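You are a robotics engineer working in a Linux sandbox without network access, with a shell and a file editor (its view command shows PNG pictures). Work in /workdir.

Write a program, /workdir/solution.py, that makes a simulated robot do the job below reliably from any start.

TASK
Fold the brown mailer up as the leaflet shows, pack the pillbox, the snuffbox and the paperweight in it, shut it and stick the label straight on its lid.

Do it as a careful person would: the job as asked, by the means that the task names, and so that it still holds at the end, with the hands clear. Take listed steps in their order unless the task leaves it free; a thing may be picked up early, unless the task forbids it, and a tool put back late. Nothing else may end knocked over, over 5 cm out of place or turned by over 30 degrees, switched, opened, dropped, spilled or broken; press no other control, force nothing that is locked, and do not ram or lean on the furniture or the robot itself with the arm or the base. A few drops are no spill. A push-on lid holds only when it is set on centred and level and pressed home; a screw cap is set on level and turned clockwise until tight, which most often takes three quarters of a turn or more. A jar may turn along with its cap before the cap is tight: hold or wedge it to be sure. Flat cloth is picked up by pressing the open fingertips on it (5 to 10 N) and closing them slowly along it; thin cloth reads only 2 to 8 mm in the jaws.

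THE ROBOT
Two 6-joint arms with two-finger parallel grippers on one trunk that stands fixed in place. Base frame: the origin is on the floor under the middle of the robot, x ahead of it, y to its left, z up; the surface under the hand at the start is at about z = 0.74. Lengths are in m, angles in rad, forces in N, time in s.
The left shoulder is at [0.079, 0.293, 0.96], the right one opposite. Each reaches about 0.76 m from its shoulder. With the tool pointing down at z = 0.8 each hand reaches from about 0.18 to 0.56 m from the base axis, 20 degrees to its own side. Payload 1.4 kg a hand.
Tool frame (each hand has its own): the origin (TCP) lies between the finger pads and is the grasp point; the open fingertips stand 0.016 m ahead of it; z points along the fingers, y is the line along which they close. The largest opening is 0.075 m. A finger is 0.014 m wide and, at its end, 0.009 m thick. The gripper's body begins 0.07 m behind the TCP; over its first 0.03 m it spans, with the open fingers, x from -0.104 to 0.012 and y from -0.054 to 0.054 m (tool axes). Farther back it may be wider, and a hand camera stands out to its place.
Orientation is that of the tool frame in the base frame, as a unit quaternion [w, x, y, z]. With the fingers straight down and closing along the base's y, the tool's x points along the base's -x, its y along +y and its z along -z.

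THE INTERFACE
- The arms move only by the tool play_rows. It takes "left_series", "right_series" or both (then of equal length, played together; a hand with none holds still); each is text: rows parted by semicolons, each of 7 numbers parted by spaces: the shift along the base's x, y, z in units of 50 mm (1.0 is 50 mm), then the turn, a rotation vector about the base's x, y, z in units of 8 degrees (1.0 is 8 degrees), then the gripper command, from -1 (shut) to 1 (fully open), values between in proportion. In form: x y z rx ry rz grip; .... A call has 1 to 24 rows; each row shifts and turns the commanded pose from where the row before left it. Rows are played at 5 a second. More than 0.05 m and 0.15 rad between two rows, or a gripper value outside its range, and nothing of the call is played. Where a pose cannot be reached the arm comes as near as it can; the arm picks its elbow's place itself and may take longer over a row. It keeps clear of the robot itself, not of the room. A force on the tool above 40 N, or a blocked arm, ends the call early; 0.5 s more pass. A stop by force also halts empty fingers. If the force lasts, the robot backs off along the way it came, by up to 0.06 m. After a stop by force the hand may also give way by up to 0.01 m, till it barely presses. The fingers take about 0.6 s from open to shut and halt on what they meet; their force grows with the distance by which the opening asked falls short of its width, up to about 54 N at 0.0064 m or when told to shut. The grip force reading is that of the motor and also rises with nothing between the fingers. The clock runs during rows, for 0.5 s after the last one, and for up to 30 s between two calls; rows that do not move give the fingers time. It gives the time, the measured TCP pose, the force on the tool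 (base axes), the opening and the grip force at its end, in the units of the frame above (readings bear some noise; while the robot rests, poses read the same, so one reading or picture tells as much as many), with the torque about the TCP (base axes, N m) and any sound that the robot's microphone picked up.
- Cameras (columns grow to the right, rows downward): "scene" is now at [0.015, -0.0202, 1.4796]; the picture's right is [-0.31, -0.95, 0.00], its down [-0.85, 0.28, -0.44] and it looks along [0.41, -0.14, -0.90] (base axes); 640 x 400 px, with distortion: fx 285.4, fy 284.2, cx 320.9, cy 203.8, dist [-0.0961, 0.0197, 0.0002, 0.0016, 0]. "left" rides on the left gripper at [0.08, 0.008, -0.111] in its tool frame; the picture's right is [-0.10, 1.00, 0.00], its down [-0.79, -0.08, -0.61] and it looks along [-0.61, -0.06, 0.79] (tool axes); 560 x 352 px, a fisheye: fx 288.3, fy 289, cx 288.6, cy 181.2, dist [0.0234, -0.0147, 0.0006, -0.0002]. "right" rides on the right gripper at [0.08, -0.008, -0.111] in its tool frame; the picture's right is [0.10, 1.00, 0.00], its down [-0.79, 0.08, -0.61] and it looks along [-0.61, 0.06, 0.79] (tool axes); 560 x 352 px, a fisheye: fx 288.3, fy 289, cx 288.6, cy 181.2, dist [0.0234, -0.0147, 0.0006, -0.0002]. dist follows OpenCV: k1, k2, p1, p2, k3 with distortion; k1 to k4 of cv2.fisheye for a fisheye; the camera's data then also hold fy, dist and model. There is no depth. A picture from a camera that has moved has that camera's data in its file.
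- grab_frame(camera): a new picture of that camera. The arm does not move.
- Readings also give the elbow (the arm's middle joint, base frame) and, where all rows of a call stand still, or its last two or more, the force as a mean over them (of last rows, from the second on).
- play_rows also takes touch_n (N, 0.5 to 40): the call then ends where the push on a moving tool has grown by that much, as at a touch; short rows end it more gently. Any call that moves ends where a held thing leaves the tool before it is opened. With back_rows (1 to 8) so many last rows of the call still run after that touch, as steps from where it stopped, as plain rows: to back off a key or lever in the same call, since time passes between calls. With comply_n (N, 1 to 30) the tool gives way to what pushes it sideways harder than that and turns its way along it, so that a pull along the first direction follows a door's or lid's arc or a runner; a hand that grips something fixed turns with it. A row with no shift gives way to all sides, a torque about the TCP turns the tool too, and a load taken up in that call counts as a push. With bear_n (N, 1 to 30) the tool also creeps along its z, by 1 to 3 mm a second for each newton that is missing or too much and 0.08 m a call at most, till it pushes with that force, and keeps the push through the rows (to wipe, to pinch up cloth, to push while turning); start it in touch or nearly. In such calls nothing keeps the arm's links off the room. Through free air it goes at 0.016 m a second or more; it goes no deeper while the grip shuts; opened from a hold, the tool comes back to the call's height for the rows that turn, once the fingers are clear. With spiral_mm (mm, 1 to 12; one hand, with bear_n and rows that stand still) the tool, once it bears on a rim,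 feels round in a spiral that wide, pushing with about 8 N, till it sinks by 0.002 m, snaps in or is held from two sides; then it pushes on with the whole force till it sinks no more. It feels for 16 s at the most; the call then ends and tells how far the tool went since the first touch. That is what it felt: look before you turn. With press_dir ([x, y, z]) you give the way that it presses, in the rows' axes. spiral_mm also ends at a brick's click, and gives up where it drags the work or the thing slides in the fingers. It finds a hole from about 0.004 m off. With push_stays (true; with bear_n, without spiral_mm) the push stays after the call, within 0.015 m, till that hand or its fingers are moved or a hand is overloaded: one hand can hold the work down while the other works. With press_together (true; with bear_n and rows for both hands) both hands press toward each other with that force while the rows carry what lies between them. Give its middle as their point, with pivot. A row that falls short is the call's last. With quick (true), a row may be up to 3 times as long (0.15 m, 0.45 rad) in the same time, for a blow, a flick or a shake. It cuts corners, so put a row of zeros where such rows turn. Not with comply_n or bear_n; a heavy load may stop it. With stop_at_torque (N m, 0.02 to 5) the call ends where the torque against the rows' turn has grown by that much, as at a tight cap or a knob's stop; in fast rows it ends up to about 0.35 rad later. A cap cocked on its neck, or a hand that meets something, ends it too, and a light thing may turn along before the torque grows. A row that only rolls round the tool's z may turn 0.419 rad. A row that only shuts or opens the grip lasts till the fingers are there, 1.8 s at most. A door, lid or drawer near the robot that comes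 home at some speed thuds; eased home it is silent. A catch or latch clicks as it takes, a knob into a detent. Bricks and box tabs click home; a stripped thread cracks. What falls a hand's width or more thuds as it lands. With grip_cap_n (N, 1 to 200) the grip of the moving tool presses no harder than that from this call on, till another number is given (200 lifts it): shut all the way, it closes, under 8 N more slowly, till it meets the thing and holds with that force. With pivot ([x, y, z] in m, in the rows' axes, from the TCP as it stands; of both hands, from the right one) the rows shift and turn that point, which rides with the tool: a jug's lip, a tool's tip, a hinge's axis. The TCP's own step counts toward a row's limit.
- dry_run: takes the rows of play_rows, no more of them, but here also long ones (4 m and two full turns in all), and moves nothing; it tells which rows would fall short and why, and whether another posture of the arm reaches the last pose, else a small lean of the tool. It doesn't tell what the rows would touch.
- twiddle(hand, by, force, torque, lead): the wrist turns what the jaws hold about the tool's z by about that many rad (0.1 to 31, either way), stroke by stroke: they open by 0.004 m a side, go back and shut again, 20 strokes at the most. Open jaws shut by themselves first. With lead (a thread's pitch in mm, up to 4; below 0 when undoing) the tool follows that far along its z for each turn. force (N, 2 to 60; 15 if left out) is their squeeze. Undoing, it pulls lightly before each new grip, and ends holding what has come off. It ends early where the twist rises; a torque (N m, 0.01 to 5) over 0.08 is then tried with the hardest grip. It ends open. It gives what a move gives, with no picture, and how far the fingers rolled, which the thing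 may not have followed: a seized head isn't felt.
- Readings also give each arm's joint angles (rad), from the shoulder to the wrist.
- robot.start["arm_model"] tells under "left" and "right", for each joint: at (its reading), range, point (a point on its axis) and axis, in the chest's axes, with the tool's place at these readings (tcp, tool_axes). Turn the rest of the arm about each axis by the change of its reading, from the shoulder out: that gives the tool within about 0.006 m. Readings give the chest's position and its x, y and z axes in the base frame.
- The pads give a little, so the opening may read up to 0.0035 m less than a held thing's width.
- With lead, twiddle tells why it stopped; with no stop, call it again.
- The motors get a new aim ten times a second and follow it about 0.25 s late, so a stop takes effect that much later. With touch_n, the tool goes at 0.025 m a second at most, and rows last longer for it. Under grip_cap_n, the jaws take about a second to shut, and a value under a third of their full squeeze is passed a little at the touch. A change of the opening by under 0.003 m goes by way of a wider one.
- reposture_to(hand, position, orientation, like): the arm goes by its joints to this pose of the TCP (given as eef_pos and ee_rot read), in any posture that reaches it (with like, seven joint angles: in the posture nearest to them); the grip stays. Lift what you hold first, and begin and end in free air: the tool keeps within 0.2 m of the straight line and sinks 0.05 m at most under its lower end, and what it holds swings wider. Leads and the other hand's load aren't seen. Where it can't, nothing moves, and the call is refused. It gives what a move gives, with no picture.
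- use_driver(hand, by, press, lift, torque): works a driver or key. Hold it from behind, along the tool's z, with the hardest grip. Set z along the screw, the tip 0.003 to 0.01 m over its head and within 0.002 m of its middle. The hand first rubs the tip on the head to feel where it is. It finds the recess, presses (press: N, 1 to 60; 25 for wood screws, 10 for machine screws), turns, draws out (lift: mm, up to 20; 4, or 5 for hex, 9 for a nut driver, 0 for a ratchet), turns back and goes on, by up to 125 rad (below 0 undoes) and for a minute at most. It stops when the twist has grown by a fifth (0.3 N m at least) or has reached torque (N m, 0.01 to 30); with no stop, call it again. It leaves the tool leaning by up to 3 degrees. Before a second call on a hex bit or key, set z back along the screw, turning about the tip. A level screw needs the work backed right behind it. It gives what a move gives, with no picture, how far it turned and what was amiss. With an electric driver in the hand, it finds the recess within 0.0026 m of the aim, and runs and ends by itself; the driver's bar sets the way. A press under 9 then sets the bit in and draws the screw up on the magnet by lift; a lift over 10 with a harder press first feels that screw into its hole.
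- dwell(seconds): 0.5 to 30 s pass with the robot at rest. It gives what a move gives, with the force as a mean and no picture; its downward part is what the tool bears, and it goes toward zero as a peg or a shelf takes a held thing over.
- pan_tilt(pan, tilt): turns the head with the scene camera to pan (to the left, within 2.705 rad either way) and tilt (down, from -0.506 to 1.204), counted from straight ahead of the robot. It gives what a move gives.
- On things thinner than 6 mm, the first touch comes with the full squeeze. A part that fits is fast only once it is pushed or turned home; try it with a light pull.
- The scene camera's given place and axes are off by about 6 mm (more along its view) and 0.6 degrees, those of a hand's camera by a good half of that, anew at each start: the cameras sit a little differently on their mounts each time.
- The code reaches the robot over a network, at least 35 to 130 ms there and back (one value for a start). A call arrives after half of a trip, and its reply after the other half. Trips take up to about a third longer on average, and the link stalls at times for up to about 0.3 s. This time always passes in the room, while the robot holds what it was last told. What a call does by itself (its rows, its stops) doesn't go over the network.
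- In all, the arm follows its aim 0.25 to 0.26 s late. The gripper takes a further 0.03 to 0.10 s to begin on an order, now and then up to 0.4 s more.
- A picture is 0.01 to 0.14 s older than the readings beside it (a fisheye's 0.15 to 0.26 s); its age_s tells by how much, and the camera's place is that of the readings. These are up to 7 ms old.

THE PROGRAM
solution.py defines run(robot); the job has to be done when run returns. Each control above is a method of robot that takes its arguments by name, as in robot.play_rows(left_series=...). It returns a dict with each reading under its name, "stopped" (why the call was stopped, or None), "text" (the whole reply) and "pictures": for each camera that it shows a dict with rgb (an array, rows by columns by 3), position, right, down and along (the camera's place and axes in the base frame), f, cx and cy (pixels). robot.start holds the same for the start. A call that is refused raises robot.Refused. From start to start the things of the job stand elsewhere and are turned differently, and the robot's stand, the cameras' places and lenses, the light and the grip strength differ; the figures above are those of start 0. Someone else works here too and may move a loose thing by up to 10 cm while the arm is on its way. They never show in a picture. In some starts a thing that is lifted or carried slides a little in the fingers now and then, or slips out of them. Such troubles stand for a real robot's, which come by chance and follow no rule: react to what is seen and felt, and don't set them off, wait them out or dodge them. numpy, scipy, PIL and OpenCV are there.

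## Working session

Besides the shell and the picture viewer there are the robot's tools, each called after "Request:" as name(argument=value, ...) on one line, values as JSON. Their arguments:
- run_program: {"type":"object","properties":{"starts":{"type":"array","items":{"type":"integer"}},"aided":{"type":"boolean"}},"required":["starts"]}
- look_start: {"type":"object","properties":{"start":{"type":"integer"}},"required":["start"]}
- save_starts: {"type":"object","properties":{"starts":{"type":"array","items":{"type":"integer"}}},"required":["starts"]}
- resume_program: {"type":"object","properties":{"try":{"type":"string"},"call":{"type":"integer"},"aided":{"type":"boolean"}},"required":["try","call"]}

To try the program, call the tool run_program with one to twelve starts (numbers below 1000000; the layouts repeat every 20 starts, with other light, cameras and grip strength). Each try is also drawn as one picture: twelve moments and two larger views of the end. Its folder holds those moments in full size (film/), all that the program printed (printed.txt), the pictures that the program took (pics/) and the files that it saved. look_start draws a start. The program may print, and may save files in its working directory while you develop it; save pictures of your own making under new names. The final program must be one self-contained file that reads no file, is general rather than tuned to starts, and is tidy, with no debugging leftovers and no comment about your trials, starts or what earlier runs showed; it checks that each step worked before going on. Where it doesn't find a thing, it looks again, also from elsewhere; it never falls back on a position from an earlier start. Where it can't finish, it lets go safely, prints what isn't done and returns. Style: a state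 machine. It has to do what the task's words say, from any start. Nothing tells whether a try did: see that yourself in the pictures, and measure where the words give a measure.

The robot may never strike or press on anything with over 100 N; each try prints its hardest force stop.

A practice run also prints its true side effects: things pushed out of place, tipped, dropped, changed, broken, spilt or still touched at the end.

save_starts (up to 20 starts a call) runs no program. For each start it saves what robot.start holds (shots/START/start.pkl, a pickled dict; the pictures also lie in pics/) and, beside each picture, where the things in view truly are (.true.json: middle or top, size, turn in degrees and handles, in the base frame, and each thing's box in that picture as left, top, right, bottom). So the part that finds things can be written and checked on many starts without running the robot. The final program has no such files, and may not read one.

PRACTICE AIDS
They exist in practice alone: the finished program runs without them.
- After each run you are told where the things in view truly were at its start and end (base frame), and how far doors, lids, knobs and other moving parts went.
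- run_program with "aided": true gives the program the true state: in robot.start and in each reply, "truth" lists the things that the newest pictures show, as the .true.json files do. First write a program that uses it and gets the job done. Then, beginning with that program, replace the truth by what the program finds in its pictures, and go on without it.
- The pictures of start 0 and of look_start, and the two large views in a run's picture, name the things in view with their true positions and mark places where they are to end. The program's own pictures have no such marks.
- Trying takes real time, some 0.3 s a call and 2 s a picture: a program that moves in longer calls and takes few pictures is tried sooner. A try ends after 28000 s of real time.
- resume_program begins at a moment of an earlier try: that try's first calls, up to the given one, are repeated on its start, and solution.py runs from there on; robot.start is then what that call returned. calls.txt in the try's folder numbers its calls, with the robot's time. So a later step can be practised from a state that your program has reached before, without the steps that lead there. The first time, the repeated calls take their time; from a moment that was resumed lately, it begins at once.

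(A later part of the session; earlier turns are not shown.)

```bash
cd /workdir; wc -l src/*.py dev/*.py
```

```text
  292 src/a_base.py
  150 src/b_rig.py
   50 src/c0_model.py
   89 src/c_blank.py
   34 src/d_calib.py
   82 src/e_moves.py
   93 src/f_walls.py
    4 dev/build.py
   25 dev/camx.py
    8 dev/dry.py
   13 dev/e0.py
   31 dev/e1.py
   12 dev/e2.py
   13 dev/e3.py
   57 dev/fake.py
   23 dev/fing.py
   11 dev/fing2.py
   43 dev/fing3.py
   79 dev/fit0.py
   30 dev/fit1.py
   45 dev/fit2.py
   55 dev/fit3.py
   25 dev/fit4.py
   41 dev/fit5.py
   41 dev/fit6.py
   19 dev/g1.py
   91 dev/geo.py
   65 dev/harness.py
   31 dev/kin0.py
    9 dev/off.py
   37 dev/opt.py
   15 dev/reach.py
   11 dev/t1.py
   23 dev/top.py
   16 dev/truthgeo.py
 1663 total
```

```bash
cd /workdir; cat src/a_base.py src/b_rig.py
```

```text
"""Fold a roll-end mailer, pack three things in it, shut it and label it."""
import re
from collections import namedtuple

import cv2
import numpy as np
from scipy.ndimage import gaussian_filter, map_coordinates
from scipy.optimize import least_squares
from scipy.spatial.transform import Rotation

TABLE_Z = 0.74
MM = 0.001
HANDS = ('left', 'right')
SIDE = {'left': 1, 'right': -1}
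OTHER = {'left': 'right', 'right': 'left'}
EX, EY, EZ = np.eye(3)


class Failure(Exception):
    """A step that could not be done."""


# ---------------------------------------------------------------- geometry

def unit(v):
    v = np.asarray(v, float)
    return v / np.linalg.norm(v, axis=-1, keepdims=True)


def turn(vector):
    """Rotation matrix of a rotation vector."""
    return cv2.Rodrigues(np.asarray(vector, float))[0]


def turn_vector(matrix):
    return Rotation.from_matrix(matrix).as_rotvec()


def about(axis, degrees):
    return turn(np.asarray(axis, float) * np.radians(degrees))


def sind(degrees):
    return np.sin(np.radians(degrees))


def cosd(degrees):
    return np.cos(np.radians(degrees))


def wrap(degrees, period=360.0):
    return (degrees + period / 2) % period - period / 2


class Pose:
    """A rigid placement: position p and axes R (columns)."""

    def __init__(self, p=(0, 0, 0), R=np.eye(3)):
        self.p = np.array(p, float)
        self.R = np.array(R, float)

    @classmethod
    def level(cls, x, y, yaw, z=TABLE_Z):
        return cls((x, y, z), about(EZ, yaw))

    @property
    def yaw(self):
        return float(np.degrees(np.arctan2(self.R[1, 0], self.R[0, 0])))

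    def __mul__(self, other):
        return Pose(self.p + self.R @ other.p, self.R @ other.R)

    def inverse(self):
        return Pose(-self.R.T @ self.p, self.R.T)

    def apply(self, points):
        return np.asarray(points, float) @ self.R.T + self.p

    def local(self, points):
        return (np.asarray(points, float) - self.p) @ self.R

    def nudged(self, step):
        """Shifted by step[:3] and turned by step[3:], both in the outer axes."""
        return Pose(self.p + step[:3], turn(step[3:6]) @ self.R)

    def shifted(self, shift):
        return Pose(self.p + shift, self.R)

    def step_to(self, other):
        return np.r_[other.p - self.p, turn_vector(other.R @ self.R.T)]


DOWN = np.diag([-1.0, 1.0, -1.0])


def attitude(yaw=0.0, lean=0.0, towards=0.0):
    """Tool axes: fingers down, turned by yaw, then the hand leaned over towards a bearing."""
    return about((-sind(towards), cosd(towards), 0), lean) @ about(EZ, yaw) @ DOWN


# -------------------------------------------------------------------- arms

JOINTS = [0, 1, 3, 4, 5, 6]
TIP = Pose((0, 0, 0.016))
OPENING = 0.075
LINK_MASS = np.array([1.3, 1.0, 0.5, 0.4, 0.7])
JOINT_FLEX = np.array([0, 0.0005, 0, 0.009, 0.004, 0])
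JOINT_PLAY = np.array([0, 0, 0, 0.0011, 0.002, 0.0008])
ERROR_SPREAD = np.r_[[0.015] * 3, [0.015] * 3, 0.02, 0.015, 0.015, 0.07, 0.035, 0.035, [0.001] * 3, [0.005] * 3]


class Arm:
    """One arm's kinematics, as read and as it really is. All poses are those of the fingertips."""

    def __init__(self, hand, start):
        model, chest = start['arm_model'][hand], np.array(start['chest position'])
        self.hand = hand
        self.home = np.array(model['at'])[JOINTS]
        self.limits = np.array(model['range'])[JOINTS]
        self.points = np.array(model['point'])[JOINTS] + chest
        self.axes = unit(np.array(model['axis'])[JOINTS])
        axes = Rotation.from_matrix(np.array(model['tool_axes']).T).as_matrix()
        self.home_tip = Pose(np.array(model['tcp']) + chest, axes) * TIP
        self.given_mount = self.home_tip.inverse() * picture_pose(start['pictures'][hand])
        self.mount = self.given_mount
        self.errors = np.zeros(len(ERROR_SPREAD))
        self.sightings = []

    def chain(self, q):
        """Tip pose, joint points and joint axes of the ideal arm."""
        R, t = np.eye(3), np.zeros(3)
        points, axes = np.empty((6, 3)), np.empty((6, 3))
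        for j in range(6):
            points[j], axes[j] = R @ self.points[j] + t, R @ self.axes[j]
            R = R @ turn(self.axes[j] * (q[j] - self.home[j]))
            t = points[j] - R @ self.points[j]
        return Pose(t, R) * self.home_tip, points, axes

    def read_pose(self, q):
        return self.chain(q)[0]

    def sag(self, q):
        """How far the joints give under the arm's own weight."""
        tip, points, axes = self.chain(q)
        centres = np.vstack([(points[1:-1] + points[2:]) / 2, tip.apply((-0.04, 0, -0.126))])
        torque = np.zeros(6)
        for j in range(1, 6):
            lever = LINK_MASS[j - 1:] @ (centres[j - 1:] - points[j])
            torque[j] = 9.81 * (axes[j, 1] * lever[0] - axes[j, 0] * lever[1])
        return JOINT_FLEX * torque + JOINT_PLAY * np.tanh(torque / 0.05)

    def true_pose(self, q, errors=None, sag=None):
        e = self.errors if errors is None else errors
        tilt = turn(e[3:6])
        base = Pose(e[:3] + self.points[0] - tilt @ self.points[0], tilt)
        sag = self.sag(q) if sag is None else sag
        return base * self.read_pose(q + e[6:12] + sag) * Pose(e[12:15], turn(e[15:18]))

    def solve(self, goal, q, true=True, margin=0.02):
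        """Joint readings that put the tip at the goal, and what is left over (m)."""
        q = np.array(q, float)
        weight = np.array([1, 1, 1, 0.15, 0.15, 0.15])
        for _ in range(40):
            tip, points, axes = self.chain(q)
            miss = (self.true_pose(q) if true else tip).step_to(goal) * weight
            if np.linalg.norm(miss) < 2e-5:
                break
            J = np.vstack([np.cross(axes, tip.p - points).T, 0.15 * axes.T])
            step = np.linalg.solve(J.T @ J + 1e-5 * np.eye(6), J.T @ miss)
            step *= min(1.0, 0.4 / np.abs(step).max())
            q = np.clip(q + step, self.limits[:, 0] + margin, self.limits[:, 1] - margin)
        return q, float(np.linalg.norm(miss))

    def calibrate(self):
        """Fit the arm's errors to all camera poses that were measured so far."""
        sags = [self.sag(q) for q, _, _ in self.sightings]

        def residuals(errors):
            parts = [errors / ERROR_SPREAD]
            for (q, camera, weight), sag in zip(self.sightings, sags):
                parts.append(weight @ camera.step_to(self.true_pose(q, errors, sag) * self.mount))
            return np.concatenate(parts)

        fit = least_squares(residuals, self.errors, x_scale=ERROR_SPREAD, max_nfev=8)
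        self.errors = fit.x
        return np.sqrt(np.mean(fit.fun[len(ERROR_SPREAD):].reshape(-1, 6) ** 2, axis=1))


# ----------------------------------------------------------------- cameras

def picture_pose(picture):
    axes = np.array([picture['right'], picture['down'], picture['along']]).T
    return Pose(picture['position'], Rotation.from_matrix(axes).as_matrix())


class View:
    """A picture with its lens and the pose of its camera."""

    def __init__(self, picture, pose, name):
        self.rgb = np.asarray(picture['rgb'])
        self.height, self.width = self.rgb.shape[:2]
        self.focal = np.array([picture['f'], picture.get('fy', picture['f'])], float)
        self.centre = np.array([picture['cx'], picture['cy']], float) - 0.5
        self.dist = np.array(picture.get('dist', np.zeros(5)), float)
        self.fisheye = picture.get('model') == 'fisheye'
        self.pose, self.name = pose, name
        self.hidden = np.zeros((self.height, self.width), bool)
        smooth = gaussian_filter(self.rgb.astype(np.float32), (0.5, 0.5, 0))
        self.light = smooth.sum(axis=2) + 12
        self.warmth = smooth[..., 0] - smooth[..., 1]
        self.red = self.warmth / self.light
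        self.yellow = (smooth[..., 1] - smooth[..., 2]) / self.light
        self.card = (self.red > 0.025) & (self.red < 0.17) & (self.yellow > 0.03) & (self.yellow < 0.2)
        self.table = (self.red < -0.05) & (self.yellow < 0.13)

    def project(self, points, pose=None):
        X = (pose or self.pose).local(points)
        d = self.dist
        if self.fisheye:
            r = np.hypot(X[..., 0], X[..., 1]) + 1e-12
            angle = np.arctan2(r, X[..., 2])
            a2 = angle * angle
            xy = X[..., :2] * (angle * (1 + a2 * (d[0] + a2 * (d[1] + a2 * (d[2] + a2 * d[3])))) / r)[..., None]
        else:
            z = np.maximum(X[..., 2], 1e-3)
            a, b = X[..., 0] / z, X[..., 1] / z
            r2 = np.minimum(a * a + b * b, 4)
            k = 1 + r2 * (d[0] + r2 * (d[1] + r2 * d[4]))
            xy = np.stack([a * k + 2 * d[2] * a * b + d[3] * (r2 + 2 * a * a),
                           b * k + d[2] * (r2 + 2 * b * b) + 2 * d[3] * a * b], axis=-1)
        return xy * self.focal + self.centre

    def rays(self, pixels):
        K = np.array([[self.focal[0], 0, self.centre[0]], [0, self.focal[1], self.centre[1]], [0, 0, 1]])
        undistort = cv2.fisheye.undistortPoints if self.fisheye else cv2.undistortPoints
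        xy = undistort(np.asarray(pixels, float).reshape(-1, 1, 2), K, self.dist).reshape(-1, 2)
        return unit(np.c_[xy, np.ones(len(xy))]) @ self.pose.R.T

    def on_level(self, pixels, z):
        """Where the rays of these pixels meet the level plane at height z."""
        rays = self.rays(pixels)
        return self.pose.p + rays * ((z - self.pose.p[2]) / rays[:, 2])[:, None]

    def sample(self, image, pixels, outside=0.0):
        return map_coordinates(np.asarray(image, np.float32), [pixels[..., 1], pixels[..., 0]], order=1, cval=outside)

    def normals(self, points, tangents, pose=None):
        """Pixels of edge points, and the unit normals of their edges in the picture."""
        pixels = self.project(points, pose)
        along = self.project(points + 1e-4 * tangents, pose) - pixels
        along /= np.linalg.norm(along, axis=1, keepdims=True) + 1e-12
        return pixels, np.c_[along[:, 1], -along[:, 0]]


def finger_outline():
    """Points and tangents of the open fingers' outline as a hand's own camera sees it."""
    corner, knee = np.array([5.1, 3.5, 0]), np.array([7.1, 5.6, -21])
    edges = [(corner, knee, np.linspace(0.2, 0.9, 12)),
             (corner * (1, 0, 1), corner, np.linspace(0.35, 0.65, 4)),
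             (np.array([-29.4, 0, -34]), np.array([-8, 0, -4]), np.linspace(0, 1, 12))]
    points = np.vstack([a + t[:, None] * (b - a) for a, b, t in edges]) * MM + (0, OPENING / 2, 0)
    tangents = np.vstack([np.tile(unit(b - a), (len(t), 1)) for a, b, t in edges])
    return np.vstack([points, points * (1, -1, 1)]), np.vstack([tangents, tangents * (-1, 1, -1)])


def fit_mount(views, given):
    """The camera's real place on its hand, from where the dark open fingers show in its pictures."""
    view = views[0]
    contrast = np.mean([v.rgb.mean(axis=2) + 2.0 * np.ptp(v.rgb, axis=2) for v in views], axis=0)
    contrast = gaussian_filter(contrast, 0.6)
    points, tangents = finger_outline()
    _, normals = view.normals(points, tangents, given)

    def score(step):
        pixels = view.project(points, given.nudged(step))
        rise = view.sample(contrast, pixels + 2 * normals) - view.sample(contrast, pixels - 2 * normals)
        return np.clip(rise, -30, 30).sum()

    step = max((np.r_[given.R @ (a, b, c) * MM, 0, 0, 0] for a in np.arange(-9, 9.1, 1)
                for b in np.arange(-9, 9.1, 1.5) for c in np.arange(-15, 15.1, 3)), key=score)
    spread = np.r_[[0.004] * 3, [0.005] * 3]
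    for reach in (4, 3, 2):
        pixels, normals = view.normals(points, tangents, given.nudged(step))
        offsets = np.arange(-reach - 1, reach + 1.01, 0.25)
        profile = view.sample(contrast, pixels[:, None] + offsets[:, None] * normals[:, None])
        rise = profile[:, 8:] - profile[:, :-8]
        found = pixels + normals * offsets[rise.argmax(axis=1) + 4][:, None]
        weight = (rise.max(axis=1) > 8) / 0.7
        step = least_squares(
            lambda s: np.r_[((view.project(points, given.nudged(s)) - found) * normals).sum(axis=1) * weight, s / spread],
            step, loss='soft_l1', x_scale=spread).x
    return given.nudged(step)


# ------------------------------------------------------------------ motion

ROW_TIME = 0.2
ROWS_PER_CALL = 24
JOINT_STIFFNESS = np.array([80, 80, 80, 10, 14, 10.0])
JOINT_DRAG = np.array([0.004, 0.005, 0.004, 0.005, 0.005, 0.004])
MOST_LEAD = 0.22
NO_PUSH = np.zeros(6)

Leg = namedtuple('Leg', 'pose gap push', defaults=(None, None))
Row = namedtuple('Row', 'joints gap push')


class Rig:
    """Moves the two hands through true poses and takes pictures with true camera poses.

    The joints are soft, so a wanted push is turned into a command that lies beyond the wanted place.
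    """

    def __init__(self, robot):
        self.robot = robot
        self.reply = robot.start
        self.arms = {hand: Arm(hand, robot.start) for hand in HANDS}
        self.row = {hand: Row(self.arms[hand].home, OPENING, NO_PUSH) for hand in HANDS}
        self.command = {hand: self.arms[hand].home for hand in HANDS}
        self.heading = {hand: np.zeros(6) for hand in HANDS}
        self.scene_error = Pose()

    def joints(self, hand):
        arm = self.arms[hand]
        w, x, y, z = self.reply[hand + '_ee_rot']
        tip = Pose(self.reply[hand + '_eef_pos'], Rotation.from_quat([x, y, z, w]).as_matrix()) * TIP
        return arm.solve(tip, np.array(self.reply[hand + '_joint angles'])[JOINTS], true=False, margin=-0.1)[0]

    def tip(self, hand):
        """Where the fingertips are."""
        return self.arms[hand].true_pose(self.joints(hand))

    def aimed(self, hand):
        """Where the fingertips are meant to be."""
        return self.arms[hand].true_pose(self.row[hand].joints)

    def opening(self, hand):
        return self.reply[hand + '_finger_gap']

    def line(self, hand, legs, speed=0.08, spin=35.0, after=None, least=1):
        """Rows along straight legs, each a Pose or a Leg."""
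        arm, last, rows = self.arms[hand], after or self.row[hand], []
        here = arm.true_pose(last.joints)
        for leg in legs:
            goal, gap, push = leg if isinstance(leg, Leg) else Leg(leg)
            goal = goal or here
            gap = last.gap if gap is None else gap
            push = last.push if push is None else np.asarray(push, float)
            step, q = here.step_to(goal), last.joints
            seconds = max(np.linalg.norm(step[:3]) / speed, np.degrees(np.linalg.norm(step[3:])) / spin,
                          np.linalg.norm(push[:3] - last.push[:3]) / 20)
            count = max(least, int(np.ceil(seconds / ROW_TIME - 1e-6)))
            for share in np.arange(1, count + 1) / count:
                q, miss = arm.solve(here.nudged(step * share), q)
                if miss > 0.002:
                    raise Failure(f'the {hand} hand cannot reach {goal.p.round(3)}')
                rows.append(Row(q, last.gap + (gap - last.gap) * share, last.push + (push - last.push) * share))
            here, last = goal, rows[-1]
        return rows

    def together(self, legs, speed=0.08):
        """Rows for {hand: legs} in which the hands end each leg at the same time."""
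        rows = {hand: [self.row[hand]] for hand in legs}
        for pair in zip(*legs.values()):
            count = max(len(self.line(hand, [leg], speed, after=rows[hand][-1])) for hand, leg in zip(legs, pair))
            for hand, leg in zip(legs, pair):
                rows[hand] += self.line(hand, [leg], speed, after=rows[hand][-1], least=count)
        return {hand: rows[hand][1:] for hand in legs}

    def swing(self, hand, goal, gap=None, after=None):
        """Rows that take the hand to the goal by turning all joints evenly."""
        arm, before = self.arms[hand], after or self.row[hand]
        first = before.joints
        last, miss = arm.solve(goal, first)
        if miss > 0.002:
            last, miss = arm.solve(goal, arm.home)
        if miss > 0.002:
            raise Failure(f'the {hand} hand cannot reach {goal.p.round(3)}')
        poses = [arm.read_pose(first + (last - first) * t) for t in np.linspace(0, 1, 9)]
        steps = np.array([a.step_to(b) for a, b in zip(poses, poses[1:])]) * 8
        count = int(max(np.linalg.norm(steps[:, :3], axis=1).max() / 0.035,
                        np.linalg.norm(steps[:, 3:], axis=1).max() / 0.12)) + 1
        gap = before.gap if gap is None else gap
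        return [Row(first + (last - first) * k / count, gap, NO_PUSH) for k in range(1, count + 1)]

    def steps(self, hand, rows):
        """The joint commands for the rows, and the steps of the tool pose and gripper commands that give them."""
        arm, commands, steps = self.arms[hand], [], []
        for row in rows:
            tip, points, axes = arm.chain(row.joints)
            self.heading[hand] = np.clip(self.heading[hand] + (row.joints - self.row[hand].joints) / 0.003, -1, 1)
            lead = np.c_[np.cross(axes, tip.p - points), axes] @ row.push / JOINT_STIFFNESS
            command = row.joints + lead / max(1.0, np.abs(lead).max() / MOST_LEAD) + self.heading[hand] * JOINT_DRAG
            here, there = (arm.read_pose(q) * TIP.inverse() for q in (self.command[hand], command))
            steps.append(np.r_[here.step_to(there), np.clip(2 * row.gap / OPENING - 1, -1, 1)])
            commands.append(command)
            self.row[hand], self.command[hand] = row, command
        return commands, steps

    def play(self, rows, **options):
        """Play {hand: rows} together. Tells whether all of them were played."""
        length = max(len(r) for r in rows.values())
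        rows = {hand: r + [r[-1]] * (length - len(r)) for hand, r in rows.items()}
        commands, steps = zip(*(self.steps(hand, r) for hand, r in rows.items()))
        steps = np.array(steps)
        size = np.maximum(np.linalg.norm(steps[..., :3], axis=2) / 0.048, np.linalg.norm(steps[..., 3:6], axis=2) / 0.145)
        parts = size.max(axis=0).astype(int) + 1
        steps[..., :6] /= parts[:, None] * np.repeat([0.05, np.radians(8)], 3)
        steps, source = np.repeat(steps, parts, axis=1), np.repeat(np.arange(length), parts)
        for first in range(0, steps.shape[1], ROWS_PER_CALL):
            series = {hand + '_series': '; '.join(' '.join(f'{n:.5f}' for n in step) for step in part)
                      for hand, part in zip(rows, steps[:, first:first + ROWS_PER_CALL])}
            self.reply = self.robot.play_rows(**series, **options)
            short = re.search(r'out of reach.*?row (\d+)', self.reply['text'])
            if self.reply['stopped']:
                for hand in rows:
                    self.command[hand] = self.joints(hand)
                    self.row[hand] = Row(self.command[hand], self.row[hand].gap, NO_PUSH)
                return False
            if short:
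                last = source[first + int(short.group(1)) - 1]
                for hand, command in zip(rows, commands):
                    self.row[hand], self.command[hand] = rows[hand][last], command[last]
                return False
        return True

    def move(self, hand, legs, speed=0.08, spin=35.0, **options):
        return self.play({hand: self.line(hand, legs, speed, spin)}, **options)

    def grip(self, hand, gap, **options):
        return self.play({hand: [self.row[hand]._replace(gap=gap)]}, **options)

    def look(self, camera):
        picture = self.robot.grab_frame(camera=camera)['pictures'][camera]
        given = picture_pose(picture)
        if camera == 'scene':
            return View(picture, given * self.scene_error, camera)
        arm = self.arms[camera]
        q = arm.solve(given * arm.given_mount.inverse(), self.joints(camera), true=False, margin=-0.1)[0]
        view = View(picture, arm.true_pose(q) * arm.mount, camera)
        view.joints = q
        return view
```

```bash
cd /workdir; cat src/c0_model.py src/e_moves.py src/f_walls.py
```

```text
# -------------------------------------------------------------- the mailer

# The mailer's frame lies under the middle of its floor: u towards the lid, v to the left, z up.
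CARD = 2.8
WALL_U, LID_U, TUCK_U = 51.5, 106.1, 206.1
EAR_V, WING_V, OUTER_V, TOP_V, INNER_V, TIP_V = 94.9, 87.0, 98.4, 153.3, 160.1, 213.9

Panel = namedtuple('Panel', 'parent hinge axis outline')


def make_panels():
    """Each panel as it lies in the flat blank (mm); a positive angle folds it up."""
    def mirrored(half):
        return half + [(u, -v) for u, v in half[::-1]]

    panels = {
        'floor': (None, (0, 0), EX, mirrored([(WALL_U, OUTER_V), (-WALL_U, OUTER_V)])),
        'front': ('floor', (-WALL_U, 0), EY, mirrored([(-WALL_U, EAR_V), (-106.7, EAR_V)])),
        'back': ('floor', (WALL_U, 0), -EY, mirrored([(LID_U, EAR_V), (WALL_U, EAR_V)])),
        'lid': ('back', (LID_U, 0), -EY, mirrored([(TUCK_U, WING_V), (LID_U, WING_V)])),
        'tuck': ('lid', (TUCK_U, 0), -EY, mirrored([(256.2, 61), (250, 77), (235, 82.9), (TUCK_U, 82.9)]))}
    ear = [(104.5, EAR_V), (103.6, 118.7), (88.6, 142.9), (55, 142.9), (55, EAR_V)]
    sided = {
        'front ear': ('front', EAR_V, [(-u, v) for u, v in ear[::-1]]),
        'back ear': ('back', EAR_V, ear),
        'wing': ('lid', WING_V, [(200, WING_V), (184.5, 133.6), (152.3, 133.6), (132.4, 121.2), (116, 105), (108.5, WING_V)]),
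        'outer': ('floor', OUTER_V, [(52.9, OUTER_V), (52.9, TOP_V), (-52.9, TOP_V), (-52.9, OUTER_V)]),
        'top': ('outer', TOP_V, [(49, TOP_V), (49, INNER_V), (-49, INNER_V), (-49, TOP_V)]),
        'inner': ('top', INNER_V, [(48.9, INNER_V), (46.3, TIP_V), (-46.3, TIP_V), (-48.9, INNER_V)])}
    for hand, side in SIDE.items():
        for name, (parent, hinge, outline) in sided.items():
            parent = f'{hand} {parent}' if parent in sided else parent
            panels[f'{hand} {name}'] = (parent, (0, side * hinge), side * EX, [(u, side * v) for u, v in outline[::side]])
    return {name: Panel(parent, np.r_[hinge, CARD / 2] * MM, axis, np.c_[outline, [CARD / 2] * len(outline)] * MM)
            for name, (parent, hinge, axis, outline) in panels.items()}


PANELS = make_panels()


def panel_poses(box, angles):
    """For each panel, the placement that takes it from the flat blank to where it is."""
    poses = {None: box}
    for name, panel in PANELS.items():
        R = about(panel.axis, angles.get(name, 0.0))
        poses[name] = poses[panel.parent] * Pose(panel.hinge - R @ panel.hinge, R)
    del poses[None]
    return poses


# ------------------------------------------------------------ basic moves

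class Side:
    """The mailer's frame as one hand sees it, in mm: u towards the lid, w out to that hand's side, z up.

    An attitude is (yaw, lean along u, lean along w), in degrees; yaw 90 has the hand's camera outwards.
    A fourth angle, if given, pitches the hand so placed towards the lid.
    """

    def __init__(self, box, hand):
        self.box, self.hand, self.sign = box, hand, SIDE[hand]

    def pose(self, point, att):
        yaw, ahead, out, pitch = (*att, 0)[:4]
        axes = attitude(-self.sign * yaw, np.hypot(ahead, out), np.degrees(np.arctan2(self.sign * out, ahead)))
        return self.box * Pose(np.multiply(point, (MM, self.sign * MM, MM)), about(EY, pitch) @ axes)

    def vector(self, parts):
        return self.box.R @ np.multiply(parts, (1, self.sign, 1))

    def wrench(self, push, lever=(0, 0, 0)):
        """Force and torque at the tip point for a push that acts `lever` away from it."""
        return np.r_[self.vector(push), np.cross(self.vector(lever) * MM, self.vector(push))]

    def leg(self, point, att, push=(0, 0, 0), gap=None):
        return Leg(self.pose(point, att), None if gap is None else gap * MM, self.wrench(push))

    def reach(self, att, direction):
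        """How far the shut, rounded fingertips stand out from the tip point in this direction."""
        x, y, z = self.pose((0, 0, 0), att).R.T @ self.vector(direction)
        return 2 * abs(x) + 4.5 * abs(y) + 3 * (1 - z)

    def local(self, point):
        return self.box.local(point) * (1, self.sign, 1) / MM


def tilted(yaw, lean):
    """The attitude of a hand that leans towards its camera, so that its two fingertips stay level."""
    return yaw, -lean * cosd(yaw), lean * sind(yaw)


def hold_down(rig, side, point, att, force=24.0, gap=0, height=70):
    """Press on the card with the fingertips."""
    point = np.array(point, float)
    rows = rig.swing(side.hand, side.pose(point + height * EZ, att), gap * MM)
    rows += rig.line(side.hand, [side.leg(point + 12 * EZ, att)], after=rows[-1])
    rows += rig.line(side.hand, [side.leg(point, att), side.leg(point, att, -force * EZ)], 0.04, after=rows[-1])
    return rig.play({side.hand: rows})


def let_up(rig, hand, shift):
    """Rows that take the push off and draw the hand back."""
    return rig.line(hand, [Leg(None, push=NO_PUSH), rig.aimed(hand).shifted(shift)], 0.12)


def stroke(rig, hand, legs, speed=0.06, spin=35.0):
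    """Move one hand through legs while the other, if it holds the card down, takes up its sideways push."""
    rows = {hand: rig.line(hand, legs, speed, spin)}
    holder = rig.row[OTHER[hand]]
    if holder.push[2] < -5:
        lever = rig.aimed(hand).p - rig.aimed(OTHER[hand]).p
        rows[OTHER[hand]] = [holder._replace(push=np.r_[-0.25 * row.push[:2], holder.push[2:5], -0.4 * np.cross(lever, row.push[:3])[2]])
                             for row in rows[hand]]
    return rig.play(rows)


def slide(rig, box, goal, u, w):
    """Clamp the flat card by two opposite edges between the hands and slide it to the goal."""
    att, step, legs = (20, 0, 3), box.step_to(goal), {}
    count = 1 + int(abs(step[5]) / 0.15)
    for hand in HANDS:
        way = [Side(box.nudged(step * k / count), hand) for k in range(count + 1)]
        first, last = way[0], way[-1]
        clamps = [side.leg((u, w + 5, -1), att, (0, -5, -1.5)) for side in way]
        rubs = [np.r_[1.5 * unit(b.pose.p - a.pose.p + 1e-9), 0, 0, 0] for a, b in zip(clamps, clamps[1:])]
        legs[hand] = [first.leg((u, w + 15, 10), att), first.leg((u, w + 13, -1), att, -1.5 * EZ), clamps[0]]
        legs[hand] += [clamp._replace(push=clamp.push + rub) for clamp, rub in zip(clamps, rubs[:1] + rubs)]
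        legs[hand] += [clamps[-1], last.leg((u, w + 8, 0), att), last.leg((u, w + 18, 4), att), last.leg((u, w + 20, 60), att)]
    rig.play({hand: rig.swing(hand, Side(box, hand).pose((u, w + 15, 70), att), 0) for hand in HANDS})
    return rig.play(rig.together(legs, 0.05))


# ------------------------------------------------- front and back walls

class Flap:
    """A flap with a level hinge, in a Side's terms: it lay flat in the direction `out` from the point `hinge`."""

    def __init__(self, hinge, out, radius):
        self.hinge, self.out, self.radius = np.array(hinge, float), np.array(out, float), radius

    def radial(self, angle):
        return self.out * cosd(angle) + EZ * sind(angle)

    def point(self, angle, radius=None, behind=0.0):
        """A point on the flap, by default on its edge, or a little behind its outer face."""
        return self.hinge + (radius or self.radius) * self.radial(angle) - behind * self.radial(angle + 90)

    def push(self, angle, bend, bite=0.0):
        """A force from its parts round the hinge and towards it."""
        return bend * self.radial(angle + 90) - bite * self.radial(angle)


def lift_edge(rig, side, flap, att, bite, bend, top, rest=0.0, roll=15, slant=0.0):
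    """Push on a flap's cut edge with the side of a fingertip, carry the edge up by friction, and let it back."""
    att = np.array(att, float)
    foot = flap.point(rest) * (1, 1, 0) + side.reach(att, -flap.out) * flap.out + (side.reach(att, -EZ) - 1) * EZ
    stroke(rig, side.hand, [side.leg(foot + 8 * flap.out + 10 * EZ, att), side.leg(foot + 5 * flap.out, att, -1.5 * EZ),
                            side.leg(foot - 2 * flap.out, att, -3 * flap.out - 1.5 * EZ),
                            side.leg(foot, att, slant * EY - 0.85 * bite * flap.out - 1.5 * EZ)], 0.04)
    offset = side.local(rig.tip(side.hand).p) - flap.point(rest)
    print('  start', offset)
    angles = np.r_[rest + np.array([0, 4, 8, 13]), np.linspace(rest + 20, top, int((top - rest) / 10))]
    legs = []
    for angle in angles:
        share = min((angle - rest) / 16, 1)
        push = flap.push(angle, bend * share, bite) + slant * cosd(angle) * EY
        legs.append(side.leg(flap.point(angle) + offset, att + np.r_[0, flap.out[:2]] * roll * share, push))
    stroke(rig, side.hand, legs)
    print('  top', side.local(rig.tip(side.hand).p), globals()['angles'](rig))
    back = np.linspace(top, 0.45 * top, 4)
    legs = [side.leg(flap.point(angle) + offset + k * 4 * flap.out, att) for k, angle in enumerate(back)]
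    stroke(rig, side.hand, legs + [side.leg(flap.point(back[-1]) + offset + 28 * flap.out, att)], 0.1)


def press_over(rig, side, flap, atts, bend, rest, top, hook, hold, inward=0.0):
    """Hook a fingertip behind a raised flap, press the flap over to `top`, hold it there and let it back."""
    def leg(angle, push=True, clear=0.0):
        att = [np.interp(angle, (40, 90, 150), part) for part in zip(*atts)]
        point = flap.point(angle, flap.radius - hook, CARD / 2 + side.reach(att, flap.radial(angle + 90)) + clear)
        if angle < 90:
            point = flap.point(angle) + (side.reach(att, -flap.out) + clear) * flap.out - hook * EZ
        force = bend * np.clip((angle - rest) / 35, 0, 1)
        point[1] -= inward * np.clip((angle - 100) / 30, 0, 1)
        return side.leg(point, att, flap.push(angle, force, 0.3 * force + 0.7) * push)

    first = leg(rest, False, 20)
    rows = rig.swing(side.hand, first.pose.shifted((hook + 30) * MM * EZ), 0)
    rig.play({side.hand: rows + rig.line(side.hand, [first], after=rows[-1])})
    stroke(rig, side.hand, [leg(angle) for angle in np.linspace(rest, top, 2 + int((top - rest) / 10))])
    print('  top', side.local(rig.tip(side.hand).p), side.local(rig.aimed(side.hand).p), angles(rig))
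    rig.robot.dwell(seconds=hold)
    legs = [leg(angle, False) for angle in np.linspace(top - 10, 100, 4)] + [leg(90, False, 6), leg(80, False, 15)]
    stroke(rig, side.hand, legs + [legs[-1].pose.shifted((hook + 25) * MM * EZ)], 0.1)


def pinch_up_front(rig, box, back):
    """Tip the blank back by its lid, pinch the raised front edge and bend the front wall up against the table."""
    tipper, pincher = Side(box, 'left'), Side(box, 'right')
    lid, att = Flap((WALL_U, 35, 1.4), EX, 118), (80, -38, 20)
    tips = [tipper.leg(lid.point(back - a, behind=-1.4 - tipper.reach(att, EX)), att) for a in (-10, 0, 8, 16, 23.5)]
    lean, gap, w = 42, 60, 65
    jaws, across = (90, 0, 15, -lean), np.array([cosd(lean), 0, sind(lean)]) * gap / 2
    before, under = np.array([-116, w, 22]), np.array([-77, w, 22])
    rows = rig.swing('right', pincher.pose(before + across + (10, 20, 70), jaws), gap * MM)
    rig.play({'right': rows + rig.line('right', [pincher.leg(before + across, jaws)], after=rows[-1])})
    aside = tips[0].pose.shifted(tipper.vector((-15, 130, 20)) * MM)
    rows = rig.swing('left', aside, 0)
    rig.play({'left': rows + rig.line('left', tips[:1], 0.12, after=rows[-1])})
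    rig.move('left', tips[1:], 0.04); st(rig,box,'tipped')
    rig.move('right', [pincher.leg(under + across, jaws)], 0.04); st(rig,box,'under')
    rig.play({'left': rig.line('left', tips[-2::-1], 0.05), 'right': rig.line('right', [Leg(None), Leg(None), pincher.leg(under, jaws, gap=0)], 0.02)}); st(rig,box,'pinched')
    rig.move('left', [aside], 0.15); rig.play({'left': rig.swing('left', PARK['left'])})
    wall = Flap((-60, w, 2), -EX, 25)

    def leg(angle, bend=1.0):
        return Leg(pincher.pose(wall.point(angle), jaws[:3] + (angle - 90,)), None,
                   pincher.wrench(-3.5 * bend * EZ, wall.hinge + 103 * EX - wall.point(angle)))

    rig.move('right', [leg(a) for a in (52, 60, 70, 80, 92)], 0.04, 25); st(rig,box,'up')
    rig.robot.dwell(seconds=3)
    rig.move('right', [leg(80, 0.5), leg(65, 0), leg(55, 0)], 0.04, 25); st(rig,box,'back')
    rig.grip('right', 0.035)
    rig.move('right', [pincher.pose(wall.point(55, 75) + 10 * EZ, jaws[:3] + (-35,))], 0.08); st(rig,box,'off')
```

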